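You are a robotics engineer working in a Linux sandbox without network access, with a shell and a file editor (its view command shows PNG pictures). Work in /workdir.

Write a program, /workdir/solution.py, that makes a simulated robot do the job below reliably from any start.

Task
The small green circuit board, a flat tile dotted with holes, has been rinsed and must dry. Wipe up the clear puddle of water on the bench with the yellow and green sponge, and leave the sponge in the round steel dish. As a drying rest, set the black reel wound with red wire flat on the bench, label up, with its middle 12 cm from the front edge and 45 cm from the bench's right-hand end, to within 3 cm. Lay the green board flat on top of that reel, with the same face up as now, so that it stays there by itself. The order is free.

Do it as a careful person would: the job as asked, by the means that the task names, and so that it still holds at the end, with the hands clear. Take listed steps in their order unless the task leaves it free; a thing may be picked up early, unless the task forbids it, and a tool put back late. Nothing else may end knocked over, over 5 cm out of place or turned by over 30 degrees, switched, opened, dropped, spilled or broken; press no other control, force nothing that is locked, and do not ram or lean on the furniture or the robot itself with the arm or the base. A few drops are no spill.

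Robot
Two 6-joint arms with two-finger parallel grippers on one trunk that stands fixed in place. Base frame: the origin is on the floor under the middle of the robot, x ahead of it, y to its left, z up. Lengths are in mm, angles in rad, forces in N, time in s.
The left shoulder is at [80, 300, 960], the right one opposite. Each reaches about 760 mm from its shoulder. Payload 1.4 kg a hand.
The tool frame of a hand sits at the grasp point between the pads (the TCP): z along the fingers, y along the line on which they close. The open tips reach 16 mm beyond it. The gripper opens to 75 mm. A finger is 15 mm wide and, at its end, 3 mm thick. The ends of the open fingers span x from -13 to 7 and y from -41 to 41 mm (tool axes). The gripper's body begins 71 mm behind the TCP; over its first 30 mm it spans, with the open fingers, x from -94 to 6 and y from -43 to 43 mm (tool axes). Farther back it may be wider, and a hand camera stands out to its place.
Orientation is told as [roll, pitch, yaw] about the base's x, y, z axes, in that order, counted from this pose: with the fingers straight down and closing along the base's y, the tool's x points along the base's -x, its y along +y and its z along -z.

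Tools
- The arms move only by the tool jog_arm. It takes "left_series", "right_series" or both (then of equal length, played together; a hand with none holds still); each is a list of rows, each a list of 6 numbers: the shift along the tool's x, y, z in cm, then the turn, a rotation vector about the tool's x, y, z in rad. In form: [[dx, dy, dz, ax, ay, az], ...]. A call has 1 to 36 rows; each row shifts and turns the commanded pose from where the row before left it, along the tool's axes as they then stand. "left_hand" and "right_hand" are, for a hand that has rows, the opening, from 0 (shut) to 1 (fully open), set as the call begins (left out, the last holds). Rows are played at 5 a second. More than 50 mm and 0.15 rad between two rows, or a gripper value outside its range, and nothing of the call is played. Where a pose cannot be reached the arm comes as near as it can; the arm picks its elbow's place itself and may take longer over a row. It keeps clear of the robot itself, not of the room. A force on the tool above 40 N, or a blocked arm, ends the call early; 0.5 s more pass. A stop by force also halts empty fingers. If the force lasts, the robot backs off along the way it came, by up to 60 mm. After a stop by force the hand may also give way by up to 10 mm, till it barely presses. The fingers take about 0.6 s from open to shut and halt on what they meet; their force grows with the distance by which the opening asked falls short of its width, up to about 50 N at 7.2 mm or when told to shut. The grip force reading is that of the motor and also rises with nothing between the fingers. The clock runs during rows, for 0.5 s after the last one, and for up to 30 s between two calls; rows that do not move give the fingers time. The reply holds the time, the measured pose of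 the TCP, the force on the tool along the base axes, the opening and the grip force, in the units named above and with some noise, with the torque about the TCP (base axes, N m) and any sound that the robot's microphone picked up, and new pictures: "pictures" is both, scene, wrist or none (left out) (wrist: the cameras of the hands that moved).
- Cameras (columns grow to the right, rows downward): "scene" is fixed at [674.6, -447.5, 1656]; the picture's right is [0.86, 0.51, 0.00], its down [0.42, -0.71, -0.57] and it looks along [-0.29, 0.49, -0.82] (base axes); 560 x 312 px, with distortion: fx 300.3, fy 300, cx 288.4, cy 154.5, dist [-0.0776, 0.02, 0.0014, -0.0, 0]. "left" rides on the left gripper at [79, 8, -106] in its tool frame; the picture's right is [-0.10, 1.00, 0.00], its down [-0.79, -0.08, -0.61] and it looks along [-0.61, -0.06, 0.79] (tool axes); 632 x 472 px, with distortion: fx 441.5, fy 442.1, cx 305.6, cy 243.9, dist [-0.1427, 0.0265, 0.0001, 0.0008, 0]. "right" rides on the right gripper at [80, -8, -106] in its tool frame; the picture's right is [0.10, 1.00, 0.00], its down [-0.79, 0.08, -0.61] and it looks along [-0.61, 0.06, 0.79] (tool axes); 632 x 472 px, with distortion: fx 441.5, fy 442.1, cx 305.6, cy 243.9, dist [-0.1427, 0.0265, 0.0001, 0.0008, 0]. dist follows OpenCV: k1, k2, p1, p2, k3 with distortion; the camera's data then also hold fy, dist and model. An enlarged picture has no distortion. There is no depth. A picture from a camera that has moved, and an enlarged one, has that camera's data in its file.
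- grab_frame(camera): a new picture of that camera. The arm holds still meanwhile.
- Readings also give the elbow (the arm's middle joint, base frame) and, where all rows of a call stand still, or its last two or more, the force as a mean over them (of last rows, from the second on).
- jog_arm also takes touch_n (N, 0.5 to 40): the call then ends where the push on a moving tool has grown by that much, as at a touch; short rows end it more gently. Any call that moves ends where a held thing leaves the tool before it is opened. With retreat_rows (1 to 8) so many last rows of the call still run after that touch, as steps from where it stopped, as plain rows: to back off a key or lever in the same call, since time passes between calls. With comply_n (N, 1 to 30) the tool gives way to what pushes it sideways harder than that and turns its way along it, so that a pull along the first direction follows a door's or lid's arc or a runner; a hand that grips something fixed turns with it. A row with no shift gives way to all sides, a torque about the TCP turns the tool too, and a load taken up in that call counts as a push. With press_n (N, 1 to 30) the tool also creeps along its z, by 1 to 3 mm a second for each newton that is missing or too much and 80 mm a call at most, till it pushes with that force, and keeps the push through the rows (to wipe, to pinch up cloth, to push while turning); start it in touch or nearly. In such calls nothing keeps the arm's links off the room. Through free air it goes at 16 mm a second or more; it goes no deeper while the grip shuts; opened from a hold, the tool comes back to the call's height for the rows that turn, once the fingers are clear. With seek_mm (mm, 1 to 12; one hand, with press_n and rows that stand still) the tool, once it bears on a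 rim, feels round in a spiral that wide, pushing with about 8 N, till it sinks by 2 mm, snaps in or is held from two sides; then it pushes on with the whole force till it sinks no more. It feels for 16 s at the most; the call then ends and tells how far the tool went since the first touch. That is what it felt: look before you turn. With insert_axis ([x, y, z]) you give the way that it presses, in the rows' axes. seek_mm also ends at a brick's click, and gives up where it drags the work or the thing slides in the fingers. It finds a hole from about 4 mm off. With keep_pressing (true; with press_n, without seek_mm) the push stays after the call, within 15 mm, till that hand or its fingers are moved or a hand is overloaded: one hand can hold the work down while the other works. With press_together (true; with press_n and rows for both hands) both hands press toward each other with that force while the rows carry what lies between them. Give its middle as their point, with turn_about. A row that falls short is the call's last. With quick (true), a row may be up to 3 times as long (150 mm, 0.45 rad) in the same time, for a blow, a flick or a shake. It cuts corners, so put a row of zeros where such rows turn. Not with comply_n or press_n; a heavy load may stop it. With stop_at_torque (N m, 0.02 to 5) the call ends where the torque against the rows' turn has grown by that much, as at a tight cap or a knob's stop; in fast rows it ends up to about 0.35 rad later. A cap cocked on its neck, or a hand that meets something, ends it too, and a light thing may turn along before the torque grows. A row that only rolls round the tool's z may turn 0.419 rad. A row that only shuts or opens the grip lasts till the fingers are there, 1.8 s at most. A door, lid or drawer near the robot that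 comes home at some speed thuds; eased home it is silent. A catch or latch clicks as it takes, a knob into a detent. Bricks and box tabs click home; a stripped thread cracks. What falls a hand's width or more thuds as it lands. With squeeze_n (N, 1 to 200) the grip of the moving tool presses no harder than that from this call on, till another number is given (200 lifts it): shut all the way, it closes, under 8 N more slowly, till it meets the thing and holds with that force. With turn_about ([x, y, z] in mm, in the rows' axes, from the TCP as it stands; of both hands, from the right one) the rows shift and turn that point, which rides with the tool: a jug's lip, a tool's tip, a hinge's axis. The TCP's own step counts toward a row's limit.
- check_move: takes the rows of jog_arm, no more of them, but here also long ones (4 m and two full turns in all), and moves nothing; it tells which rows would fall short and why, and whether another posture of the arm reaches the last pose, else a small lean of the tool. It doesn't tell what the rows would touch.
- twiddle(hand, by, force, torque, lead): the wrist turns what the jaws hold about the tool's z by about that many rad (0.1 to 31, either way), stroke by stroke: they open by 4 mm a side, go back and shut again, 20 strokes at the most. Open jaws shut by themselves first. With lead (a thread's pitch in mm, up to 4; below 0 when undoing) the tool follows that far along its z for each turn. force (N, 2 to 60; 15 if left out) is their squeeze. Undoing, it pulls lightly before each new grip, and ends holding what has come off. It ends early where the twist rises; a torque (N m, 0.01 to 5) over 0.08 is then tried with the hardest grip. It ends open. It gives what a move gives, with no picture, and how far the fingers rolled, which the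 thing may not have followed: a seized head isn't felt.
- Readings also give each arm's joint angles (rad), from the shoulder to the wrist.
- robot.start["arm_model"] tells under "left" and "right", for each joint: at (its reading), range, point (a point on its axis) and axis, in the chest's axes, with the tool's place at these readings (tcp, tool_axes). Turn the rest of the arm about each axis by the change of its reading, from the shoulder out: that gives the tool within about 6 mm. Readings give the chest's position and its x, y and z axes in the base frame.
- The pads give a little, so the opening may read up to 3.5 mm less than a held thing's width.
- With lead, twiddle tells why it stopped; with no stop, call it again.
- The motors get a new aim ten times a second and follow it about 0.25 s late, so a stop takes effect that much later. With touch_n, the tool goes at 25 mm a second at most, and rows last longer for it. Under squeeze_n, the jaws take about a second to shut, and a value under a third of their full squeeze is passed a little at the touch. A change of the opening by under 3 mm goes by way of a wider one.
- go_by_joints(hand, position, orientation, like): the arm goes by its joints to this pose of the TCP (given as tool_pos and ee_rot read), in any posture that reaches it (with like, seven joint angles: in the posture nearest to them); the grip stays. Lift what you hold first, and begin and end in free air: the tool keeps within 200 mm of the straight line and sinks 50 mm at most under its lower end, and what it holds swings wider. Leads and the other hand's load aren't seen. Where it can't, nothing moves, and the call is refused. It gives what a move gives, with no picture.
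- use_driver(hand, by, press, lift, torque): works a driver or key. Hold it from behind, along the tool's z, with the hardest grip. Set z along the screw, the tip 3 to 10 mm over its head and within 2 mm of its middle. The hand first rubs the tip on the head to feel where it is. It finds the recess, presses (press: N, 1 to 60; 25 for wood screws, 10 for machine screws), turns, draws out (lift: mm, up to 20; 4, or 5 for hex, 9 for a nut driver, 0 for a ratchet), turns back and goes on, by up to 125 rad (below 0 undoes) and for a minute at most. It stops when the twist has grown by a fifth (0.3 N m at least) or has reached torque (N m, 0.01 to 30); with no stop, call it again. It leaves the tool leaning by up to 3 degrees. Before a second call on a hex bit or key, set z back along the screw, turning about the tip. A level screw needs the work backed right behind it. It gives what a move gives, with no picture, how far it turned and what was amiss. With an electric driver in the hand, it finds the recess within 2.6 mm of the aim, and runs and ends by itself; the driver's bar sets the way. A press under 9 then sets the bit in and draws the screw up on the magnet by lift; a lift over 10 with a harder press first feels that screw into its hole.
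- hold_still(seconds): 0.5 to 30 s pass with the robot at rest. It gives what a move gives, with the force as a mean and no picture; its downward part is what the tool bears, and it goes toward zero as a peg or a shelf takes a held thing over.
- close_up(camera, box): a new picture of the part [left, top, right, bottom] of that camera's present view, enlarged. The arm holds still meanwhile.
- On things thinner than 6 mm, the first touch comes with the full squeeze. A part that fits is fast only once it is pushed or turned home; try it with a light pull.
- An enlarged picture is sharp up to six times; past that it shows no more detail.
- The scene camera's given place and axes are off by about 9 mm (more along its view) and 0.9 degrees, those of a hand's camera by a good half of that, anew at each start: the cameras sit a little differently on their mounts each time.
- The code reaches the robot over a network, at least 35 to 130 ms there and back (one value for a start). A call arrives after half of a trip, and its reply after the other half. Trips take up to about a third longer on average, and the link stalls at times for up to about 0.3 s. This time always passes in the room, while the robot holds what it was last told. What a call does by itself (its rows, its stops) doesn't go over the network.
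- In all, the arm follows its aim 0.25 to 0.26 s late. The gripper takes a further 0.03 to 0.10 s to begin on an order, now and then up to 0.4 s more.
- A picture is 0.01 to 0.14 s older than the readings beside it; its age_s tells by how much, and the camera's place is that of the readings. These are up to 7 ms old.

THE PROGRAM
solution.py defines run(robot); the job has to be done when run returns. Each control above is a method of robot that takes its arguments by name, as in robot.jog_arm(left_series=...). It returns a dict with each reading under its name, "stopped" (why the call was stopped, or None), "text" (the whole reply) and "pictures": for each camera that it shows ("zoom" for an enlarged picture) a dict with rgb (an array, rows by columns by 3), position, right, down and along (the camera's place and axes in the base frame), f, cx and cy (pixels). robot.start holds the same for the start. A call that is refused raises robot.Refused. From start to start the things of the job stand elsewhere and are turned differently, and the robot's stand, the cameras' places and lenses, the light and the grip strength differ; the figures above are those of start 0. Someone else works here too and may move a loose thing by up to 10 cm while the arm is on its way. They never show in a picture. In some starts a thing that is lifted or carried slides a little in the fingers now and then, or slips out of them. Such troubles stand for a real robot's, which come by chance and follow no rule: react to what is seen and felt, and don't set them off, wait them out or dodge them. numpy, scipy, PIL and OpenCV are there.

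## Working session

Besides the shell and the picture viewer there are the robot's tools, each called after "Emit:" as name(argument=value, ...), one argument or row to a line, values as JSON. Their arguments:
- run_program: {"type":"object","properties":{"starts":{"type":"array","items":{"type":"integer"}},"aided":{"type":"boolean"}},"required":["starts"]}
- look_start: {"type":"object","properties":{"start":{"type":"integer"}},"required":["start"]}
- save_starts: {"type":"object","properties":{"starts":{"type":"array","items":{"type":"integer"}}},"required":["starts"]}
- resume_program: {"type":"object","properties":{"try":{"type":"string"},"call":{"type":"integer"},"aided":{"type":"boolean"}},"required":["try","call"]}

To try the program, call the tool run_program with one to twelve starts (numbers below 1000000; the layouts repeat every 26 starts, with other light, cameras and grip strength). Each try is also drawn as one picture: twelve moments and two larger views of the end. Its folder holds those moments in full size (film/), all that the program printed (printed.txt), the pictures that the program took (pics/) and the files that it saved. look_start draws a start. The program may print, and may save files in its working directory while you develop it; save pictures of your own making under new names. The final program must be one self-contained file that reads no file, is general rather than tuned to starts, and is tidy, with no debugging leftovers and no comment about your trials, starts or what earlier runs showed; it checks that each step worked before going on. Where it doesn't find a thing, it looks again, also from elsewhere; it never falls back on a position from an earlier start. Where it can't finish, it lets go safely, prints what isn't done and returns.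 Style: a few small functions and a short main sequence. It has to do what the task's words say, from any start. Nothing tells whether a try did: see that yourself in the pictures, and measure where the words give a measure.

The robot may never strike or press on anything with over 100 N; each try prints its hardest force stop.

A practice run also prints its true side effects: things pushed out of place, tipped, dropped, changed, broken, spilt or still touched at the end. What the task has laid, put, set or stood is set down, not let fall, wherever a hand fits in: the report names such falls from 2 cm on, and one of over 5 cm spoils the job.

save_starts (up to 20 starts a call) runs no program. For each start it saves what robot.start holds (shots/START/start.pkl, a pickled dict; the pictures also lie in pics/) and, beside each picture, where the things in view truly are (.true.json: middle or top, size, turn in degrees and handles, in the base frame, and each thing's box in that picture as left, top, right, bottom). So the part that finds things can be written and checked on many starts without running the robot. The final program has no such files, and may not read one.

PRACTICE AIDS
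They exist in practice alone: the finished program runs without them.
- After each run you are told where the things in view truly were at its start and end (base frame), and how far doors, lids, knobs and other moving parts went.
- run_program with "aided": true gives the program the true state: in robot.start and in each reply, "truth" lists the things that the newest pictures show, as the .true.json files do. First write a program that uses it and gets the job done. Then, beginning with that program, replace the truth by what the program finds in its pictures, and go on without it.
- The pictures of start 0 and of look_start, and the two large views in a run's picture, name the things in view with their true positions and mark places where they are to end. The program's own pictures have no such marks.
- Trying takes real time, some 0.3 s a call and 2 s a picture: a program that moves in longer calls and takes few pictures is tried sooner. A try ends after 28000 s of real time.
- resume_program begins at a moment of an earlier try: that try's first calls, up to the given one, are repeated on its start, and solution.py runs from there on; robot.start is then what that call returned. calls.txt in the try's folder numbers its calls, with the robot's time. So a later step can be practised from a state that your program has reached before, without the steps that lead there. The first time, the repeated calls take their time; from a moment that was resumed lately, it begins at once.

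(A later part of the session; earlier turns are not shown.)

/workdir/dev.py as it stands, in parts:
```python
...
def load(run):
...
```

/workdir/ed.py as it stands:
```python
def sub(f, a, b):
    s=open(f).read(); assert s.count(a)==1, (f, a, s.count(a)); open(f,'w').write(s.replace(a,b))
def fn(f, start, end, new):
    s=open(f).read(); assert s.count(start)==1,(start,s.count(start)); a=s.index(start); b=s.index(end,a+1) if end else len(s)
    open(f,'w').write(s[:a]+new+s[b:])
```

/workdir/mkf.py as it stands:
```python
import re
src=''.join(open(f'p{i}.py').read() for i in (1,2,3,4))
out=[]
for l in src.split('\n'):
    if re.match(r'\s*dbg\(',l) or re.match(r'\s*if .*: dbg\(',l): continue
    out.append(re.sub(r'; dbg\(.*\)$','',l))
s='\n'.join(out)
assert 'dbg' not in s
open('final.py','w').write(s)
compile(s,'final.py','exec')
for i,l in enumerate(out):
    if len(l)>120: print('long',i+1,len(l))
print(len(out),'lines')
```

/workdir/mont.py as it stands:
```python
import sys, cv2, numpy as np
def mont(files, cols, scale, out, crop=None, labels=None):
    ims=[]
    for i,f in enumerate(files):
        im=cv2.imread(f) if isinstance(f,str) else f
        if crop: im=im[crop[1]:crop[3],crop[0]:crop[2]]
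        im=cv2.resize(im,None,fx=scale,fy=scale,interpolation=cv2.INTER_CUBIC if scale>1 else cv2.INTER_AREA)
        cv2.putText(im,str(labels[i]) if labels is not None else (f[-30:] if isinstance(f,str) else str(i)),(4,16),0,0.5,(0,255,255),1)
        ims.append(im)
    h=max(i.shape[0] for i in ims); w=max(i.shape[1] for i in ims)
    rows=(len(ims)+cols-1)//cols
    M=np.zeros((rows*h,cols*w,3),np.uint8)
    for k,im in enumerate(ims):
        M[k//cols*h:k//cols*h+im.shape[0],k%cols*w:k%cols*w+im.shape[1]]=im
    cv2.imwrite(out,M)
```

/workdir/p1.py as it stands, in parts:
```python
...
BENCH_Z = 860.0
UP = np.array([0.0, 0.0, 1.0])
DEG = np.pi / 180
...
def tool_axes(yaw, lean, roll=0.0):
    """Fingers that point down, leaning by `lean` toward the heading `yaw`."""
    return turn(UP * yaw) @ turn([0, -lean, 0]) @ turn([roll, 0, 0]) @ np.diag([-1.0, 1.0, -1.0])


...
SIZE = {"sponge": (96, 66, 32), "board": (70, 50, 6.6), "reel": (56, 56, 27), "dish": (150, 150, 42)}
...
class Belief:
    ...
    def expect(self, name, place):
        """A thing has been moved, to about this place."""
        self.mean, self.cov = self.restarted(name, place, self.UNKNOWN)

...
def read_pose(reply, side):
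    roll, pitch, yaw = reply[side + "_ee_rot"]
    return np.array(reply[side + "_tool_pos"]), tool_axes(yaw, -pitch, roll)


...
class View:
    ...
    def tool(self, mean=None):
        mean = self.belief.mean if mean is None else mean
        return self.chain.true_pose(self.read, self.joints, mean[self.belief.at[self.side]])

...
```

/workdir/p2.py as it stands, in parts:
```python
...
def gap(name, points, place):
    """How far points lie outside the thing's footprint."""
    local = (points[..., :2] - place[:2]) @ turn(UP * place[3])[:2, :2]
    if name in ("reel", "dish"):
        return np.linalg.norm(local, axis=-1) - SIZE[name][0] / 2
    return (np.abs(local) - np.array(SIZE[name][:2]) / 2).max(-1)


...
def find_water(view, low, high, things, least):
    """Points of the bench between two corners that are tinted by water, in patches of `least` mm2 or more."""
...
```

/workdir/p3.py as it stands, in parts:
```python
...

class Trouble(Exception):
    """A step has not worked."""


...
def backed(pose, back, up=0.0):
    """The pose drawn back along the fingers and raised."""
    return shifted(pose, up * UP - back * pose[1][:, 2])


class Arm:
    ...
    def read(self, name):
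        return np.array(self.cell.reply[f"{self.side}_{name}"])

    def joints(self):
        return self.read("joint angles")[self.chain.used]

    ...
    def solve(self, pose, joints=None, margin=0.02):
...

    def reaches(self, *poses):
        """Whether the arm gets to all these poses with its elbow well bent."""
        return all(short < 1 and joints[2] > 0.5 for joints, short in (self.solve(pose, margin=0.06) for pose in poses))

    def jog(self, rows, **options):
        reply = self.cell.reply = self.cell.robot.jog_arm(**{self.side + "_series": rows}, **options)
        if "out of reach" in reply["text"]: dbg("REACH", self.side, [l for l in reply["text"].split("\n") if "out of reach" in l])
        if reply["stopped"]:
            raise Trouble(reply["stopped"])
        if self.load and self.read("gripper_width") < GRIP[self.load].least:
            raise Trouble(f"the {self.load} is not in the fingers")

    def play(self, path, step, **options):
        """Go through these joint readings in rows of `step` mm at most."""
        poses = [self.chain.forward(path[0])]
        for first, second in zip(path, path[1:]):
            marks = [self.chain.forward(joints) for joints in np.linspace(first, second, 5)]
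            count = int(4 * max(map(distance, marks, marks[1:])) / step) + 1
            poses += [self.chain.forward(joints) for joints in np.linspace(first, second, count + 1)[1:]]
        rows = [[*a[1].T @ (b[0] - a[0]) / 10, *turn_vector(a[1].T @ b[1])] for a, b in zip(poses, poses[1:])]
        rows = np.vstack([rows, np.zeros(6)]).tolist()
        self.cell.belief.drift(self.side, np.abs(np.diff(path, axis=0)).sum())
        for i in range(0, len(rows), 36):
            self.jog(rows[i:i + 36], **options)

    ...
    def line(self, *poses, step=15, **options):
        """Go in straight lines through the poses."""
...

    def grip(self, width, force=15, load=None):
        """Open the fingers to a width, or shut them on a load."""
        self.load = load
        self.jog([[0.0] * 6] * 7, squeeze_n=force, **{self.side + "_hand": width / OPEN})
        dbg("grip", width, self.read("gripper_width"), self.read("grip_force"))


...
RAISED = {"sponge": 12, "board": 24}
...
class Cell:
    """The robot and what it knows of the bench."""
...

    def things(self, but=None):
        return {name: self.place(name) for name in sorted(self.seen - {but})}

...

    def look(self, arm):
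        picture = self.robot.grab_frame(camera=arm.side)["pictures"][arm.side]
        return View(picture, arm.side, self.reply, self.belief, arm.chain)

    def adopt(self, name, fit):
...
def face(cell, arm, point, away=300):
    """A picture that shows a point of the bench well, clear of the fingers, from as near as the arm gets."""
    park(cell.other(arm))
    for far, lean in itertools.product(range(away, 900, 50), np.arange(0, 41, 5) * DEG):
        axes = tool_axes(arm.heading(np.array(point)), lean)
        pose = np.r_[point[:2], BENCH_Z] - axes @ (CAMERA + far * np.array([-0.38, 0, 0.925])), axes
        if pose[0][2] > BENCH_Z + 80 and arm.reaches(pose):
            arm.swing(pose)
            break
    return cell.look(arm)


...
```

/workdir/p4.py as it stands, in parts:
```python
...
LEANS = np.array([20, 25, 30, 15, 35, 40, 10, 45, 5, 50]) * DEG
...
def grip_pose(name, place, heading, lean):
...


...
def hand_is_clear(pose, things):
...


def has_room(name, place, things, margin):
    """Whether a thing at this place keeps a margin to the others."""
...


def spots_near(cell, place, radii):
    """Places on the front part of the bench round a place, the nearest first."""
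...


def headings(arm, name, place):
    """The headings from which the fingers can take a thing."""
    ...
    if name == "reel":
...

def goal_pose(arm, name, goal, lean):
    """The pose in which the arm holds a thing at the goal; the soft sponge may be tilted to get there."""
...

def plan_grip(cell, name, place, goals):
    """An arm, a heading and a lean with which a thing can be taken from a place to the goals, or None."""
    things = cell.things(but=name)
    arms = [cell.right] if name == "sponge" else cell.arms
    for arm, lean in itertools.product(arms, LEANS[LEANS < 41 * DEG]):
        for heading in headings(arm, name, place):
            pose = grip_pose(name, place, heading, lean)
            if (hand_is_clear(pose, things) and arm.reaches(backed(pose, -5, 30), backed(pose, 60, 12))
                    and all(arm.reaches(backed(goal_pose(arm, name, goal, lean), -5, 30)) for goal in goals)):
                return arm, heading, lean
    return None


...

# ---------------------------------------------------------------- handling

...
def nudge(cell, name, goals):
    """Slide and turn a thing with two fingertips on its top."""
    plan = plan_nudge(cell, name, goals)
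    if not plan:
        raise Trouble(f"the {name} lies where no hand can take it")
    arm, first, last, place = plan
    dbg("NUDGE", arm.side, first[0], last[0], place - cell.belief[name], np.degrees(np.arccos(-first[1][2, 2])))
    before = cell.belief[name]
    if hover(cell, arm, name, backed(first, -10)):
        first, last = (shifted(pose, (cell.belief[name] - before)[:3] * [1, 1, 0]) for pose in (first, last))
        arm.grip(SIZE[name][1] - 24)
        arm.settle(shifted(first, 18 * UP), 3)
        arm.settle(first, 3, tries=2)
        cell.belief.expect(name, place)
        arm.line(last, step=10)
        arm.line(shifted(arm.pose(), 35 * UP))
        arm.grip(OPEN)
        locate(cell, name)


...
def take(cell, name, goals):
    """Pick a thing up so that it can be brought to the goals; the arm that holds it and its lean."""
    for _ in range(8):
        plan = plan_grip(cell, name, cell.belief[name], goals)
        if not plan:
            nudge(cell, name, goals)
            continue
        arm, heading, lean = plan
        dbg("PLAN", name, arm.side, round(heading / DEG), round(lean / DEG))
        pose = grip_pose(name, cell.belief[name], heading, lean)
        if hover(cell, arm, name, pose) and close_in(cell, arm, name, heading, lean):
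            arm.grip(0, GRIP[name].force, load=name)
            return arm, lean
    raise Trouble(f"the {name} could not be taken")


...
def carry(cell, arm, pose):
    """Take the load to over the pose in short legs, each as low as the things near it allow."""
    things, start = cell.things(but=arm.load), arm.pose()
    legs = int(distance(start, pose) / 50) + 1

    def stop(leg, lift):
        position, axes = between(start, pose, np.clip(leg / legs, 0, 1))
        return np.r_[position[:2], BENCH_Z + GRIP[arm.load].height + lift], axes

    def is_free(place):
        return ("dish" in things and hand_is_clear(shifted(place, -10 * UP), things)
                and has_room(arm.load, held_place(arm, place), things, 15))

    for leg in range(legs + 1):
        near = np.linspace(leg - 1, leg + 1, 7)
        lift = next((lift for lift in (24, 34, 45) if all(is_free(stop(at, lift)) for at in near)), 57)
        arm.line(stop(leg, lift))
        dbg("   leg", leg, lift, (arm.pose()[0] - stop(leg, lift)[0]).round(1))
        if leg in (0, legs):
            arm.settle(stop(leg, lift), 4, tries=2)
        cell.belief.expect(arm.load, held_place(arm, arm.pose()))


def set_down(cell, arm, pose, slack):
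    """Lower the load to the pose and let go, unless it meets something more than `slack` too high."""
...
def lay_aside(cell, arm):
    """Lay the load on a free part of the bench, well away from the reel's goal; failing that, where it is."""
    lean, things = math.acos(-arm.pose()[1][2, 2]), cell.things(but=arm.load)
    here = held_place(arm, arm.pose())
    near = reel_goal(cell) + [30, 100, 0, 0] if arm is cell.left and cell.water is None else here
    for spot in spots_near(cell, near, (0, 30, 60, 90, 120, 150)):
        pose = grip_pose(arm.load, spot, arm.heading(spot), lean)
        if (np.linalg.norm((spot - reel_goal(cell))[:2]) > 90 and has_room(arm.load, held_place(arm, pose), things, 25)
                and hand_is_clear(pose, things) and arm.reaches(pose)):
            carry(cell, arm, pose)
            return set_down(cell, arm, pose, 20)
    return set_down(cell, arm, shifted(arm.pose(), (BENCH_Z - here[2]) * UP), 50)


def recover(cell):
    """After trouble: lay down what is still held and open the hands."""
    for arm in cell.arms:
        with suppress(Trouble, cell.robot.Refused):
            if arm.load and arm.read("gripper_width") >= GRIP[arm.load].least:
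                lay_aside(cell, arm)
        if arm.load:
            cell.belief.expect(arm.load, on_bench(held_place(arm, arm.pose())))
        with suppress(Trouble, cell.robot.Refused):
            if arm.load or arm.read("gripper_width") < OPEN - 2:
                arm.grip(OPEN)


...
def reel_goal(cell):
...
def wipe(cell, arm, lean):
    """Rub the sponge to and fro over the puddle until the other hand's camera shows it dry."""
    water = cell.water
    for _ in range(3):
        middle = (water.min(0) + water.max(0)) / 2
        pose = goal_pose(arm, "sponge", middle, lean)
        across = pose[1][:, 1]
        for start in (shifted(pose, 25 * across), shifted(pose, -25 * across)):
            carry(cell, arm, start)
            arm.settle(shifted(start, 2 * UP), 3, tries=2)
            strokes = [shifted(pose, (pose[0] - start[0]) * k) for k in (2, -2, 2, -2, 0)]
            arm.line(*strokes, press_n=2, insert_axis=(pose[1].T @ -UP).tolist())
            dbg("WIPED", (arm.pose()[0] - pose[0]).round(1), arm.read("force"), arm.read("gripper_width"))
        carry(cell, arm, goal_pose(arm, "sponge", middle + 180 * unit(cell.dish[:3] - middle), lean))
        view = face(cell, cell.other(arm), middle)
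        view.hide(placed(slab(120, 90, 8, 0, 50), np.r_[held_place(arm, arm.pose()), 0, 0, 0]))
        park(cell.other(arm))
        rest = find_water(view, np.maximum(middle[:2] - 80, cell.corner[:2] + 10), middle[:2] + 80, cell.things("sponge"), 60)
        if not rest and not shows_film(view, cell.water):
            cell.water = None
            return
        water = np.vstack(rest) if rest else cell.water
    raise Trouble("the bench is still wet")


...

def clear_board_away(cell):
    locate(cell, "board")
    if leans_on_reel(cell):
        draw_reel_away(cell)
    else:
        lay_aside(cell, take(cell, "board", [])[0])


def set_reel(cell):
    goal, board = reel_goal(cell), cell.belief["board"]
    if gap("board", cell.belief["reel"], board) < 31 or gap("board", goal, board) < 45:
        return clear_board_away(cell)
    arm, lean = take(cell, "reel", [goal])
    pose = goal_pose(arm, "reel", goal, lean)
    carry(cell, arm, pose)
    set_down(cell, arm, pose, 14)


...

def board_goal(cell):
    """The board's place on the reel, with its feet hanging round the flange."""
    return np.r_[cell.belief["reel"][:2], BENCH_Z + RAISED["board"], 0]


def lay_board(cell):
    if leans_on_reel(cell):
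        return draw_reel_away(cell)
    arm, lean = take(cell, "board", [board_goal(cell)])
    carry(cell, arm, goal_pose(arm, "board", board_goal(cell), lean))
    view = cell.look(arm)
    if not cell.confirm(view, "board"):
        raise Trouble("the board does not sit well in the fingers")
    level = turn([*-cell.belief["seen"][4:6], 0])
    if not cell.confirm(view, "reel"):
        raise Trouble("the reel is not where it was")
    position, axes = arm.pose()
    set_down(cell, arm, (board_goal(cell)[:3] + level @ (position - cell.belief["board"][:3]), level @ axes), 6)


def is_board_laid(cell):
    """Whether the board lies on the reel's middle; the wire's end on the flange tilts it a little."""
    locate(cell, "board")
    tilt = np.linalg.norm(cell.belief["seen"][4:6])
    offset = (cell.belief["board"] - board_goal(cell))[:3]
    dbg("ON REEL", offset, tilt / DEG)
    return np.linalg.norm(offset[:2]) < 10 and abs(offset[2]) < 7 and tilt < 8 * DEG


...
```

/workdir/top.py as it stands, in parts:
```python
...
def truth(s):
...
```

Emit:
resume_program(
  try="017_start159",
  call=96,
)

```text
start 159: the program ran to its end; ended at 170 s after 21 calls; force stops 0; side effects: none; picture: runs/019_start159/film.png
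truly, at the start (base frame, mm): sponge middle [476.0, 1.0, 876.0]; steel parts dish middle [480.0, -194.0, 881.0], turned -140.0 degrees; red wire reel middle [530.0, 260.0, 875.0], turned -90.0 degrees; lab bench top top [500.0, 400.0, 860.0], turned -90.0 degrees; green practice board middle [570.0, 140.0, 864.0], turned -90.0 degrees; rechargeable aa cell middle [650.0, 250.0, 867.0], turned 8.0 degrees; rechargeable aa cell middle [665.0, 285.0, 867.0], turned -18.0 degrees; rechargeable aa cell middle [645.0, 195.0, 867.0], turned 40.0 degrees; rechargeable aa cell middle [700.0, 210.0, 867.0], turned -65.0 degrees; cross screwdriver middle [650.0, 50.0, 875.0], turned -85.0 degrees; marker pen middle [715.0, 50.0, 869.0], turned -76.0 degrees
truly, at the end (base frame, mm): sponge middle [482.0, -193.0, 890.0]; steel parts dish middle [480.0, -194.0, 881.0], turned -140.0 degrees; red wire reel middle [593.0, 328.0, 875.0], turned -90.0 degrees; lab bench top top [500.0, 400.0, 860.0], turned -90.0 degrees; green practice board middle [570.0, 140.0, 864.0], turned -90.0 degrees; tester spring contact middle [655.0, 395.0, 894.0], slid to -0.0 (shut 0.0, open 5.0); cell test button middle [680.0, 358.0, 891.0], slid to -0.0 (shut 0.0, open 2.0); rechargeable aa cell middle [665.0, 285.0, 867.0], turned -18.0 degrees; rechargeable aa cell middle [650.0, 250.0, 867.0], turned 8.0 degrees; cell tester middle [680.0, 380.0, 880.0], turned -90.0 degrees; rechargeable aa cell middle [645.0, 195.0, 867.0], turned 40.0 degrees; rechargeable aa cell middle [700.0, 210.0, 867.0], turned -65.0 degrees; 680 ohm resistor strip middle [650.0, 480.0, 861.0], turned -73.0 degrees; insulating tape middle [730.0, 490.0, 869.0], turned -90.0 degrees; charger spring contact middle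 [815.0, 380.0, 896.0], slid to -0.0 (shut 0.0, open 5.0); cell charger middle [840.0, 380.0, 881.0], turned -90.0 degrees
truly, parts that move: top pedestal drawer slides from 0 (shut) to 455 (open) mm: 0 at the start, 0 to 0 on the way, 0 at the end; tester spring contact slides from 0 (shut) to 5 (open) mm: -0 at the start, -0 to -0 on the way, -0 at the end; cell test button slides from 0 (shut) to 2 (open) mm: -0 at the start, -0 to -0 on the way, -0 at the end; charger spring contact slides from 0 (shut) to 5 (open) mm: -0 at the start, -0 to -0 on the way, -0 at the end
162.2 [583.8, 330.0, 956.4] [-0.024, -0.407, 0.105] [-0.063, 0.906, 0.0, 0.618, 1.211, 1.562, 0.038]
pic [ 467.4  328.9 1022.4] [ 0.8686  0.0108 -0.4953] 0.029 [124.4 292.9]
pic [ 467.5  328.8 1023. ] [ 0.8694  0.0105 -0.4941] 0.026 [ 84.4 290.5]
pic [ 468.4  329.1 1024.4] [ 0.8732  0.0108 -0.4873] 0.043 [ 65.5 289.1]
pic [ 468.4  329.1 1024.5] [ 0.8733  0.0108 -0.4871] 0.016 [ 64.1 289.1]
pic [ 468.4  329.1 1024.5] [ 0.8733  0.0108 -0.4871] 0.023 [ 64.1 289. ]
pic [ 468.4  329.1 1024.5] [ 0.8733  0.0108 -0.4871] 0.02 [ 64.  289.1]
164.5 [582.8, 330.4, 957.6] [-0.026, -0.403, 0.106] [-0.065, 0.909, 0.0, 0.606, 1.223, 1.56, 0.038] [-12.8, -1.2, -3.7]
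pic [ 468.5  329.1 1024.5] [ 0.8733  0.0108 -0.487 ] 0.037 [ 64. 289.]
pic [ 468.5  329.1 1024.5] [ 0.8733  0.0108 -0.487 ] 0.044 [ 64.  289.2]
165.9 [582.8, 330.4, 957.6] [-0.026, -0.403, 0.106] [-0.065, 0.911, 0.0, 0.604, 1.223, 1.56, 0.038] [-11.8, -1.5, -4.3]
pic [ 468.5  329.1 1024.4] [ 0.8734  0.0108 -0.4869] 0.028 [ 64.  288.9]
pic [ 468.5  329.1 1024.4] [ 0.8734  0.0108 -0.4869] 0.025 [ 64. 289.]
167.3 [582.9, 330.4, 957.6] [-0.026, -0.403, 0.106] [-0.065, 0.911, 0.0, 0.604, 1.223, 1.56, 0.038] [-12.5, -1.2, -3.5]
pic [ 468.6  329.1 1024.4] [ 0.8734  0.0109 -0.4868] 0.019 [ 63.9 288.9]
pic [ 468.6  329.1 1024.4] [ 0.8734  0.0109 -0.4868] 0.016 [ 63.8 288.8]
168.7 [582.9, 330.4, 957.6] [-0.026, -0.403, 0.106] [-0.065, 0.911, 0.0, 0.604, 1.223, 1.56, 0.038] [-11.4, -0.5, -4.3]
pic [ 468.6  329.1 1024.4] [ 0.8735  0.0109 -0.4867] 0.033 [ 63.9 288.8]
pic [ 468.6  329.1 1024.4] [ 0.8735  0.0109 -0.4867] 0.03 [ 63.8 288.9]
170.1 [583.2, 330.7, 954.4] [-0.026, -0.398, 0.106] [-0.065, 0.922, 0.0, 0.595, 1.229, 1.56, 0.038] [-8.3, -1.1, -2.7]
pic [ 469.3  329.3 1022.4] [ 0.8703  0.0111 -0.4924] 0.024 [ 70.1 289. ]
pic [ 469.3  329.3 1022.4] [ 0.8703  0.0111 -0.4924] 0.041 [ 70.1 289.1]
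```

```bash
cd /workdir && ls runs/019_start159/pics | head -20; python - <<'EOF'
import glob
from mont import mont
F=sorted(glob.glob('runs/019_start159/pics/*left.png'))[:4]
mont(F,2,0.9,'v/a.png',labels=[f[-12:] for f in F])
EOF
cat runs/019_start159/calls.txt | tail -25
```

```text
119_left.json
119_left.png
120_left.json
120_left.png
121_left.json
121_left.png
123_left.json
123_left.png
124_left.json
124_left.png
125_left.json
125_left.png
127_left.json
127_left.png
128_left.json
128_left.png
130_left.json
130_left.png
131_left.json
131_left.png
93 158.9 s grab_frame
94 160.6 s jog_arm
95 160.7 s grab_frame
96 162.2 s jog_arm
97 162.3 s grab_frame
98 162.7 s grab_frame
99 163.0 s grab_frame
100 163.1 s grab_frame
101 163.2 s grab_frame
102 163.4 s grab_frame
103 164.5 s hold_still
104 164.6 s grab_frame
105 164.8 s grab_frame
106 165.9 s hold_still
107 166.0 s grab_frame
108 166.2 s grab_frame
109 167.3 s hold_still
110 167.4 s grab_frame
111 167.5 s grab_frame
112 168.7 s hold_still
113 168.8 s grab_frame
114 168.9 s grab_frame
115 170.1 s hold_still
116 170.2 s grab_frame
117 170.3 s grab_frame
```

View /workdir/v/a.png

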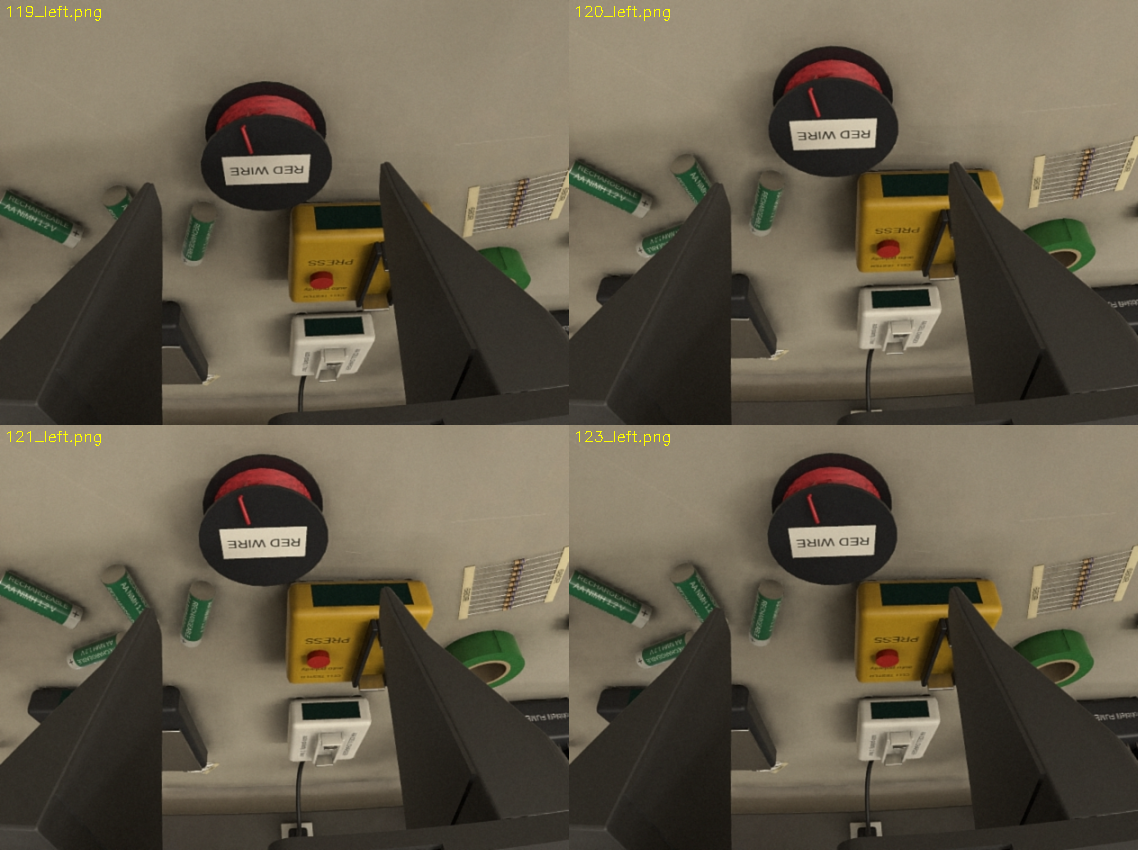

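```bash
cd /workdir && cat > e2.py <<'EOF'


def run(robot):
    np.set_printoptions(linewidth=200,suppress=True)
    start=dict(robot.start); start.update(START)
    R=type('R',(),{})(); R.start=start; R.jog_arm=robot.jog_arm
    cell=Cell(R); arm=cell.left
    def shot():
        p=robot.grab_frame(camera='left')['pictures']['left']; rgb=p['rgb'].astype(float)
        red=(rgb[...,0]>1.7*rgb[...,1]+8)&(rgb[...,2]>0.65*rgb[...,1]); red[200:]=0; red[:,:150]=0; red[:,380:]=0
        return np.argwhere(red).mean(0).round(1)[0] if red.any() else -1, p['along'][2]
    ax=tool_axes(0.1,0.41)
    for (a,b) in ((555,584),(584,530),(530,490),(490,530)):
      for step in (30,8):
        try:
            arm.line((np.array([a,330,960.]),ax),step=8); cell.reply=robot.hold_still(seconds=0.5); e0=arm.joints()[2]
            arm.play([arm.joints(),arm.solve((np.array([b,330,960.]),ax))[0]],step)
            s1=shot(); cell.reply=robot.hold_still(seconds=0.5); s2=shot()
            print(a,b,step,'elbow',e0,arm.joints()[2],'row',s1[0],s2[0],'along',s1[1],s2[1])
        except Trouble as t: print(a,b,step,'stop')
EOF
python - <<'EOF'
import pickle
L=pickle.load(open('runs/017_start159/log.pkl','rb')); s=L[0][2]
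open('solution.py','w').write(''.join(open(f).read() for f in('p1.py','p2.py','p3.py'))+'\ndef dbg(*a): pass\nSTART=%r\n'%{k:s[k] for k in('arm_model','chest position')}+open('e2.py').read())
EOF
python -c "import solution"
```

```text
(no output)
```

Emit:
resume_program(
  try="017_start159",
  call=96,
)

```text
start 159: the program ran to its end; ended at 209 s after 48 calls; force stops 0; side effects: none; picture: runs/020_start159/film.png
truly, at the start (base frame, mm): sponge middle [476.0, 1.0, 876.0]; steel parts dish middle [480.0, -194.0, 881.0], turned -140.0 degrees; red wire reel middle [530.0, 260.0, 875.0], turned -90.0 degrees; lab bench top top [500.0, 400.0, 860.0], turned -90.0 degrees; green practice board middle [570.0, 140.0, 864.0], turned -90.0 degrees; rechargeable aa cell middle [650.0, 250.0, 867.0], turned 8.0 degrees; rechargeable aa cell middle [665.0, 285.0, 867.0], turned -18.0 degrees; rechargeable aa cell middle [645.0, 195.0, 867.0], turned 40.0 degrees; rechargeable aa cell middle [700.0, 210.0, 867.0], turned -65.0 degrees; cross screwdriver middle [650.0, 50.0, 875.0], turned -85.0 degrees; marker pen middle [715.0, 50.0, 869.0], turned -76.0 degrees
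truly, at the end (base frame, mm): sponge middle [482.0, -193.0, 890.0]; steel parts dish middle [480.0, -194.0, 881.0], turned -140.0 degrees; red wire reel middle [593.0, 328.0, 875.0], turned -90.0 degrees; lab bench top top [500.0, 400.0, 860.0], turned -90.0 degrees; green practice board middle [570.0, 140.0, 864.0], turned -90.0 degrees; tester spring contact middle [655.0, 395.0, 894.0], slid to -0.0 (shut 0.0, open 5.0); cell test button middle [680.0, 358.0, 891.0], slid to -0.0 (shut 0.0, open 2.0); rechargeable aa cell middle [665.0, 285.0, 867.0], turned -18.0 degrees; rechargeable aa cell middle [650.0, 250.0, 867.0], turned 8.0 degrees; cell tester middle [680.0, 380.0, 880.0], turned -90.0 degrees; rechargeable aa cell middle [645.0, 195.0, 867.0], turned 40.0 degrees; 680 ohm resistor strip middle [650.0, 480.0, 861.0], turned -73.0 degrees; rechargeable aa cell middle [700.0, 210.0, 867.0], turned -65.0 degrees; insulating tape middle [730.0, 490.0, 869.0], turned -90.0 degrees; charger spring contact middle [815.0, 380.0, 896.0], slid to -0.0 (shut 0.0, open 5.0); cross screwdriver middle [650.0, 50.0, 875.0], turned -85.0 degrees
truly, parts that move: tester spring contact slides from 0 (shut) to 5 (open) mm: -0 at the start, -0 to -0 on the way, -0 at the end; cell test button slides from 0 (shut) to 2 (open) mm: -0 at the start, -0 to -0 on the way, -0 at the end; scale power button slides from 0 (shut) to 2 (open) mm: -0 at the start, -0 to -0 on the way, -0 at the end; charger spring contact slides from 0 (shut) to 5 (open) mm: -0 at the start, -0 to -0 on the way, -0 at the end; scale tare button slides from 0 (shut) to 2 (open) mm: -0 at the start, -0 to -0 on the way, -0 at the end
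555 584 30 elbow 0.925 0.625 row 69.8 30.7 along -0.4656 -0.4532
555 584 8 elbow 0.949 0.607 row 56.2 43.3 along -0.474 -0.4672
584 530 30 elbow 0.579 1.145 row 80.4 166.4 along -0.514 -0.5076
584 530 8 elbow 0.644 1.152 row 162.9 163.0 along -0.5022 -0.5022
530 490 30 elbow 1.169 1.415 row 191.2 191.2 along -0.4806 -0.4807
530 490 8 elbow 1.215 1.405 row 198.7 198.6 along -0.5061 -0.5061
490 530 30 elbow 1.426 1.182 row 132.0 131.9 along -0.4632 -0.4631
490 530 8 elbow 1.414 1.19 row 134.1 133.9 along -0.4624 -0.4623
```

```bash
cd /workdir && grep -l "NUDGE left" runs/*/dbg.txt; for r in $(grep -l "NUDGE left" runs/01[5-7]*/dbg.txt); do echo $r; grep -E "NUDGE|spot (board|reel) \[" $r | grep -A4 -B1 "NUDGE left" | cut -c1-190 | head -24; done
```

```text
runs/016_start131/dbg.txt
runs/016_start141/dbg.txt
runs/016_start147/dbg.txt
runs/017_start132/dbg.txt
runs/016_start131/dbg.txt
228 spot board [519.18  57.83 873.67   1.35  -0.17   0.28   0.  ]
228 NUDGE left [519.17817346  57.83043365 890.26531824] [564.17817346  57.83043365 876.6       ] [ 45.           0.         -13.66531824  -0.22912473] 25.000000000100023
230 spot board [517.81  57.12 874.39   1.34  -0.17   0.27   0.  ]
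283 spot reel [473.69  26.05 859.98  -0.59   0.     0.     0.  ]
323 spot board [ 682.94 -416.62  860.01    0.17    0.     -0.     -0.  ]
329 spot reel [471.43  26.67 859.97  -0.59  -0.     0.     0.  ]
runs/016_start141/dbg.txt
199 spot board [510.9    4.48 875.1    1.3   -0.12   0.32  -0.  ]
199 NUDGE left [510.89708335   4.47947062 891.70460357] [555.89708335   4.47947062 876.6       ] [ 45.           0.         -15.10460357  -0.26752982] 30.00000000009878
201 spot board [510.25   3.64 875.01   1.29  -0.11   0.32   0.  ]
251 spot reel [469.68 -22.9  859.99  -0.67   0.     0.     0.  ]
333 spot reel [469.66 -23.46 860.01  -0.67   0.     0.     0.  ]
415 spot reel [469.61 -23.79 860.01  -0.67   0.     0.     0.  ]
--
626 spot board [513.75  12.96 881.58   1.23   0.17   0.5   -0.  ]
626 NUDGE left [513.74828631  12.95548443 898.18233105] [558.74828631  12.95548443 876.6       ] [ 45.           0.         -21.58233105  -0.17706623] 30.00000000010158
636 spot board [518.66  16.53 882.99   1.22   0.16   0.47  -0.  ]
636 NUDGE left [518.65803565  16.52935648 899.58705757] [563.65803565  16.52935648 876.6       ] [ 45.           0.         -22.98705757  -0.16646057] 30.000000000101146
646 spot board [522.44  19.44 883.7    1.22   0.15   0.43   0.  ]
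646 NUDGE left [522.44129391  19.43981426 900.2974924 ] [567.44129391  19.43981426 876.6       ] [ 45.           0.         -23.6974924   -0.15207774] 35.00000000009338
656 spot board [525.65  21.56 883.92   1.21   0.13   0.4    0.  ]
656 NUDGE left [525.65121875  21.55940667 900.52155995] [570.65121875  21.55940667 876.6       ] [ 45.           0.         -23.92155995  -0.14102796] 35.00000000009334
666 spot board [529.39  23.57 882.94   1.21   0.11   0.37  -0.  ]
666 NUDGE left [529.39240845  23.56864307 899.54102398] [574.39240845  23.56864307 876.6       ] [ 45.           0.         -22.94102398  -0.1354081 ] 35.00000000009307
676 spot board [532.03  25.26 881.68   1.21   0.1    0.35  -0.  ]
676 NUDGE left [532.02795473  25.2634467  898.28475124] [563.84775988  57.08325185 876.6       ] [ 31.81980515  31.81980515 -21.68475124  -0.09349018] 30.000000000100357
686 spot board [534.55  26.68 879.87   1.22   0.09   0.32  -0.  ]
686 NUDGE left [534.54902868  26.68298278 896.47208426] [566.36883383  58.50278794 876.6       ] [ 31.81980515  31.81980515 -19.87208426  -0.09174257] 30.000000000100027
696 spot board [537.16  27.7  879.82   1.22   0.08   0.31  -0.  ]
704 spot board [533.86  34.15 879.11   1.23   0.09   0.33  -0.  ]
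707 spot reel [468.78 -24.81 860.01  -0.67  -0.     0.     0.  ]
runs/016_start147/dbg.txt
209 spot board [462.3   54.9  875.07   1.3   -0.15   0.31   0.  ]
209 NUDGE left [462.30220521  54.8962452  891.66783633] [507.30220521  54.8962452  876.6       ] [ 45.           0.         -15.06783633  -0.23501808] 20.000000000120327
211 spot board [460.9   54.21 875.05   1.3   -0.14   0.31   0.  ]
235 spot board [456.02  57.27 879.98   1.24   0.18   0.53  -0.  ]
235 NUDGE left [456.01575053  57.26874721 896.57956922] [501.01575053  57.26874721 876.6       ] [ 45.           0.         -19.97956922  -0.17060021] 20.0000000001255
249 spot board [728.06 131.67 881.81   1.37  -0.04   0.2   -0.  ]
261 spot reel [421.57  27.34 860.     0.     0.    -0.     0.01]
275 spot board [465.89  57.71 882.85   1.26   0.18   0.5   -0.  ]
275 NUDGE left [465.89228664  57.70541158 899.44695909] [510.89228664  57.70541158 876.6       ] [ 45.           0.         -22.84695909  -0.18006016] 20.000000000123155
277 spot board [460.7   55.77 878.29   1.22   0.18   0.5    0.  ]
288 spot board [459.9   59.88 879.42   1.17   0.15   0.43  -0.  ]
288 NUDGE left [459.89714392  59.87646825 896.02277637] [504.89714392  59.87646825 876.6       ] [ 45.           0.         -19.42277637  -0.09642472] 20.000000000129738
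290 spot board [457.66  56.8  878.88   1.16   0.15   0.43   0.  ]
301 spot board [455.64  61.28 878.44   1.13   0.22   0.45  -0.  ]
301 NUDGE left [455.64219509  61.27803495 895.04417179] [500.64219509  61.27803495 876.6       ] [ 45.           0.         -18.44417179  -0.05094272] 20.000000000133383
305 spot board [455.08  57.62 883.09   1.14   0.2    0.46  -0.  ]
305 NUDGE left [455.08227677  57.62237383 899.69231762] [500.08227677  57.62237383 876.6       ] [ 45.           0.         -23.09231762  -0.07746089] 20.000000000132488
307 spot board [454.94  56.83 881.04   1.15   0.2    0.45   0.  ]
318 spot board [456.87  58.89 881.73   1.16   0.2    0.44  -0.  ]
318 NUDGE left [456.87318585  58.88648124 898.33204584] [501.87318585  58.88648124 876.6       ] [ 45.           0.         -21.73204584  -0.08507118] 20.00000000013132
320 spot board [453.23  56.24 881.04   1.14   0.2    0.44   0.  ]
330 spot board [455.39  58.77 882.67   1.13   0.21   0.42  -0.  ]
330 NUDGE left [455.38573373  58.76738385 899.27410833] [500.38573373  58.76738385 876.6       ] [ 45.           0.         -22.67410833  -0.05623875] 20.000000000133696
332 spot board [451.38  55.51 881.1    1.11   0.2    0.42   0.  ]
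runs/017_start132/dbg.txt
139 spot board [629.62  87.01 860.04   1.59  -0.    -0.     0.  ]
139 NUDGE left [629.61747126  87.00690307 876.6370028 ] [629.61747126  87.00690307 876.6370028 ] [ 0.         0.         0.        -0.2652027] 40.000000000072596
141 spot board [632.89  60.17 860.17   1.59  -0.    -0.     0.  ]
148 spot reel [525.45  70.87 859.86  -0.46   0.     0.    -0.01]
150 spot board [634.24  60.12 860.2    1.59  -0.    -0.     0.  ]
156 spot reel [525.01  71.82 859.92  -0.46   0.     0.    -0.01]
```

```bash
cd /workdir && mkdir -p bak && cp p1.py p2.py p3.py p4.py bak/ && cat > e3.py <<'EOF'
from ed import *
fn('p3.py','    def reaches(self, *poses):','    def jog(','''    def bend(self, *poses):
        """The least bend of the elbow at these poses, up to what is ample; zero if one is out of reach."""
        solved = (self.solve(pose, margin=0.06) for pose in poses)
        return min(AMPLE_BEND, *(joints[2] * (short < 1) for joints, short in solved))

    def reaches(self, *poses):
        return self.bend(*poses) > LEAST_BEND

''')
sub('p3.py','''class Trouble(Exception):''','''# With its elbow nearly straight an arm sways, and its joints' friction reads as a great force on the tool.
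LEAST_BEND, AMPLE_BEND = 0.55, 0.85


class Trouble(Exception):''')
sub('p3.py','''            count = int(4 * max(map(distance, marks, marks[1:])) / step) + 1
''','''            count = int(max(4 * max(map(distance, marks, marks[1:])) / step, 12 * abs(np.log(first[2] / second[2])))) + 1
''')
sub('p3.py','''        """Go through these joint readings in rows of `step` mm at most."""''','''        """Go through these joint readings in rows of `step` mm at most, and more slowly at full stretch."""''')
sub('p3.py','''    def grip(self, width''','''    def draw_in(self):
        """Bring a stretched arm back and up by its joints, which no reading of force stops."""
        position, axes = read_pose(self.cell.reply, self.side)
        self.cell.reply = self.cell.robot.go_by_joints(
            hand=self.side, position=(position + axes[:, 0] * [65, 65, 0] + 50 * UP).tolist(),
            orientation=self.read("ee_rot").tolist(), like=self.read("joint angles").tolist())

    def grip(self, width''')
sub('p3.py','''    def things(self, but=None):
        return {name: self.place(name) for name in sorted(self.seen - {but})}''','''    def things(self, *left_out):
        return {name: self.place(name) for name in sorted(self.seen.difference(left_out))}''')
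sub('p3.py','''    def look(self, arm):
''','''    def look(self, arm):
        """A picture from a hand that has come to rest."""
        self.reply = self.robot.hold_still(seconds=0.5)
''')
sub('p3.py','''if pose[0][2] > BENCH_Z + 80 and arm.reaches(pose):''','''if pose[0][2] > BENCH_Z + 80 and arm.bend(pose) > 0.7:''')
s=open('p4.py').read().replace('cell.things(but=arm.load)','cell.things(arm.load)'); open('p4.py','w').write(s)
fn('p4.py','def plan_grip(','# ---------------------------------------------------------------- handling','''def plan_grip(cell, name, place, goals, things):
    """The easiest arm, heading and lean with which a thing can be taken from a place to the goals, or None."""
    arms, steepest = ([cell.right], 41 * DEG) if name == "sponge" else (cell.arms, 46 * DEG)
    best, plan = LEAST_BEND, None
    for arm, lean in itertools.product(arms, LEANS[LEANS < steepest]):
        for heading in headings(arm, name, place):
            pose = grip_pose(name, place, heading, lean)
            if best < AMPLE_BEND and hand_is_clear(pose, things):
                ends = [pose] + [goal_pose(arm, name, goal, lean) for goal in goals]
                bend = arm.bend(backed(pose, 60, 12), *(backed(end, -5, 30) for end in ends))
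                if bend > best:
                    best, plan = bend, (arm, heading, lean)
    return plan


def plan_nudge(cell, goals):
    """An arm, two poses and the new place, to slide and turn the sponge to where it can be taken, or None."""
    place, things = cell.belief["sponge"], cell.things("sponge")
    for spot, share in itertools.product([place] + spots_near(cell, place, (45, 90)), (1, 0.7)):
        angle = share * (cell.right.heading(spot) - headings(cell.right, "sponge", spot)[0])
        if not plan_grip(cell, "sponge", spot + [0, 0, 0, angle], goals, things):
            continue
        for angle in np.clip(angle, -np.array([50, 25]) * DEG, np.array([50, 25]) * DEG):
            way = np.linspace(place, spot + [0, 0, 0, angle], 7)
            if not all(has_room("sponge", stop, things, 3) for stop in way[1:]):
                continue
            for arm, lean in itertools.product((cell.right, cell.left), LEANS):
                first = arm.heading(way[3]) - angle / 2
                poses = [(stop[:3] + (SIZE["sponge"][2] + 10) * UP, tool_axes(first + stop[3] - place[3], lean))
                         for stop in way[::3]]
                if all(hand_is_clear(pose, things) and arm.reaches(backed(pose, -5, 20)) for pose in poses):
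                    return arm, poses[0], poses[-1], way[-1]
    return None


''')
sub('p4.py','''    """Slide and turn a thing with two fingertips on its top."""
    plan = plan_nudge(cell, name, goals)
''','''    """Slide and turn a thing with two fingertips on its top; only the soft sponge follows them."""
    plan = name == "sponge" and plan_nudge(cell, goals)
''')
sub('p4.py','plan = plan_grip(cell, name, cell.belief[name], goals)','plan = plan_grip(cell, name, cell.belief[name], goals, cell.things(name))')
sub('p4.py','''    near = reel_goal(cell) + [30, 100, 0, 0] if arm is cell.left and cell.water is None else here
''','''    near = here if arm.load == "sponge" else reel_goal(cell) + [30, 100 if arm.load == "board" else 200, 0, 0]
''')
sub('p4.py','''    """After trouble: lay down what is still held and open the hands."""
    for arm in cell.arms:
''','''    """After trouble: ease a stretched arm, lay down what is still held and open the hands."""
    for arm in cell.arms:
        with suppress(cell.robot.Refused):
            if arm.joints()[2] < LEAST_BEND + 0.1:
                arm.draw_in()
''')
sub('p4.py','''def clear_board_away(cell):''','''def on_top(reel):
    """The board's place on the reel, with its feet hanging round the flange."""
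    return np.r_[reel[:2], BENCH_Z + RAISED["board"], 0]


def shuts_in(cell, reel):
    """Whether the reel, at this place, is all that keeps the hands from the board."""
    board, others = cell.belief["board"], cell.things("board", "reel")
    return (not plan_grip(cell, "board", board, [on_top(reel)], others | {"reel": reel})
            and plan_grip(cell, "board", board, [], others) is not None)


def clear_board_away(cell):''')
sub('p4.py','''gap("board", goal, board) < 45:''','''gap("board", goal, board) < 45 or shuts_in(cell, goal):''')
fn('p4.py','def board_goal(','def lay_board','')
sub('p4.py','''    arm, lean = take(cell, "board", [board_goal(cell)])
    carry(cell, arm, goal_pose(arm, "board", board_goal(cell), lean))
''','''    if shuts_in(cell, cell.belief["reel"]):
        return lay_aside(cell, take(cell, "reel", [])[0])
    arm, lean = take(cell, "board", [on_top(cell.belief["reel"])])
    carry(cell, arm, goal_pose(arm, "board", on_top(cell.belief["reel"]), lean))
''')
sub('p4.py','''    set_down(cell, arm, (board_goal(cell)[:3] + level @ (position - cell.belief["board"][:3]), level @ axes), 6)
''','''    target = on_top(cell.belief["reel"])[:3] + level @ (position - cell.belief["board"][:3])
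    set_down(cell, arm, (target, level @ axes), 6)
''')
sub('p4.py','(cell.belief["board"] - board_goal(cell))[:3]','(cell.belief["board"] - on_top(cell.belief["reel"]))[:3]')
sub('p4.py','''        rest = find_water(view, np.maximum(middle[:2] - 80, cell.corner[:2] + 10), middle[:2] + 80, cell.things("sponge"), 60)
''','''        low = np.maximum(middle[:2] - 80, cell.corner[:2] + 10)
        rest = find_water(view, low, middle[:2] + 80, cell.things("sponge"), 60)
''')
EOF
python e3.py && python mkf.py && cat > t8.py <<'EOF'
from dev import *
import time,json
from top import truth
M=src('p1.py','p2.py','p3.py','p4.py'); D=M.DEG
for s in range(26):
    st=pickle.load(open(f'shots/{s}/start.pkl','rb'))
    R=type('R',(),{'start':st}); cell=M.Cell(R); T=truth(s)
    b=T['green practice board']['centre']; fx,ry=b[0]-220,b[1]-510
    c=np.array(T['sponge']['corners'])[:,:2]; e=[c[1]-c[0],c[2]-c[1]]; e.sort(key=lambda v:-np.linalg.norm(v))
    cell.belief.expect('sponge',[*T['sponge']['centre'][:2],860,np.arctan2(e[0][1],e[0][0])]); cell.belief.expect('board',[*b[:2],860,np.pi/2]); cell.belief.expect('reel',[fx+180,ry+630,860,0])
    cell.dish=np.r_[T['steel parts dish']['centre'][:2],860.,0]; cell.seen={'sponge','board','reel','dish'}; cell.corner=np.array([fx,ry,860,0])
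    goals=[cell.dish,np.array([fx+80,ry+540,860])]; t=time.time(); o=[]
    def plan(name,goals):
        p=M.plan_grip(cell,name,cell.belief[name],goals,cell.things(name))
        if not p: return None
        arm,h,l=p; G=[M.goal_pose(arm,name,g,l) for g in goals]
        return (arm.side[0],round(h/D),round(l/D),[round(np.arccos(-g[1][2,2])/D) for g in G],[round(float(arm.solve(M.backed(q,-5,30))[0][2]),2) for q in [M.grip_pose(name,cell.belief[name],h,l)]+G])
    for k in range(4):
        p=plan('sponge',goals)
        if p: break
        n=M.plan_nudge(cell,goals)
        if not n: o.append('STUCK'); break
        o.append((n[0].side[0],((n[3]-cell.belief['sponge'])*[1,1,1,1/D]).round().tolist(),round(np.arccos(-n[1][1][2,2])/D),round(float(min(n[0].solve(M.backed(q,-5,20))[0][2] for q in n[1:3])),2))); cell.belief.expect('sponge',n[3])
    o.append(p); 
    cell.belief.expect('sponge',cell.dish); g=M.reel_goal(cell)
    o.append(plan('reel',[g])[:3]); cell.belief.expect('reel',g)
    p=plan('board',[M.on_top(g)]); o.append(p[:3]+(p[4][0],))
    print(s,*o,round(time.time()-t,1))
EOF
python t8.py
```

```text
long 575 121
1224 lines
0 ('r', 56, 25, [25, 25], [1.22, 1.86, 1.01]) ('l', -12, 20) ('l', 0, 20, 0.95) 0.1
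1 ('r', 24, 30, [30, 30], [1.29, 1.2, 0.92]) ('l', -11, 20) ('l', 0, 30, 0.9) 0.2
2 ('r', [0.0, -90.0, 0.0, -47.0], 40, 0.68) ('r', 37, 35, [35, 45], [0.94, 1.84, 0.87]) ('l', -4, 25) ('l', 0, 40, 1.05) 11.3
3 ('r', -23, 40, [40, 40], [1.1, 1.99, 0.98]) ('l', -5, 20) ('l', 0, 25, 0.88) 0.4
4 ('r', -21, 30, [30, 30], [1.01, 1.66, 0.92]) ('l', -11, 20) ('l', 0, 30, 0.9) 0.2
5 ('r', 109, 30, [30, 30], [1.07, 2.19, 1.2]) ('l', -12, 20) ('l', 0, 20, 0.95) 0.2
6 ('r', 23, 25, [25, 25], [1.75, 1.93, 1.01]) ('l', -12, 20) ('l', 0, 20, 0.94) 0.1
7 ('r', [0.0, 0.0, 0.0, -50.0], 20, 0.77) ('r', 52, 25, [25, 25], [1.1, 1.99, 1.01]) ('l', -12, 20) ('l', 0, 20, 0.95) 0.6
8 ('r', [0.0, 0.0, 0.0, 50.0], 20, 0.57) ('r', 2, 30, [30, 30], [1.13, 1.5, 0.92]) ('l', -11, 20) ('l', 0, 30, 0.9) 0.7
9 ('r', 101, 25, [25, 25], [1.11, 1.86, 1.01]) ('l', -12, 20) ('l', 0, 20, 0.95) 0.1
10 ('r', 23, 25, [25, 25], [1.8, 1.76, 1.01]) ('l', -12, 20) ('l', 0, 20, 0.94) 0.1
11 ('r', 5, 25, [25, 25], [1.39, 1.69, 1.06]) ('l', -17, 25) ('l', 0, 35, 0.85) 0.4
12 ('r', 95, 40, [40, 40], [0.91, 2.33, 1.54]) ('l', -17, 25) ('l', 0, 35, 0.85) 0.6
13 ('r', 0, 35, [35, 35], [1.01, 1.89, 1.13]) ('l', -11, 20) ('l', 0, 30, 0.9) 0.4
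14 ('r', [0.0, 0.0, 0.0, -50.0], 30, 0.8) ('r', 40, 30, [30, 30], [0.98, 1.91, 0.92]) ('l', -11, 20) ('l', 0, 30, 0.9) 1.1
15 ('r', 24, 40, [40, 40], [1.64, 2.12, 0.98]) ('l', -5, 20) ('l', 0, 25, 0.88) 0.4
16 ('r', 5, 30, [30, 30], [1.16, 1.79, 0.92]) ('l', -11, 20) ('l', 0, 30, 0.9) 0.2
17 ('r', -10, 25, [25, 25], [0.99, 2.02, 1.01]) ('l', -12, 20) ('l', 0, 20, 0.94) 0.1
18 ('r', 16, 25, [25, 25], [1.11, 1.5, 1.05]) ('l', -17, 25) ('l', 0, 35, 0.85) 0.4
19 ('r', 61, 30, [30, 30], [1.19, 1.96, 0.92]) ('l', -11, 20) ('l', 0, 30, 0.9) 0.2
20 ('r', 21, 30, [30, 30], [1.51, 1.65, 0.92]) ('l', -11, 20) ('l', 0, 30, 0.9) 0.2
21 ('r', 125, 20, [20, 20], [1.23, 1.55, 0.76]) ('l', -12, 20) ('l', 0, 20, 0.94) 0.4
22 ('r', [0.0, 0.0, 0.0, 50.0], 30, 0.57) ('r', 5, 35, [35, 45], [0.91, 1.69, 0.87]) ('l', -4, 25) ('l', 0, 40, 1.05) 1.9
23 ('r', 52, 40, [40, 40], [0.9, 2.22, 0.98]) ('l', -5, 20) ('l', 0, 25, 0.88) 0.5
24 ('r', [0.0, 0.0, 0.0, 30.0], 35, 0.75) ('r', 18, 30, [30, 35], [0.62, 1.94, 0.71]) ('l', -5, 20) ('l', 0, 25, 0.88) 1.7
25 ('r', -10, 40, [40, 40], [1.33, 1.88, 0.98]) ('l', -5, 20) ('l', 0, 25, 0.88) 0.4
```

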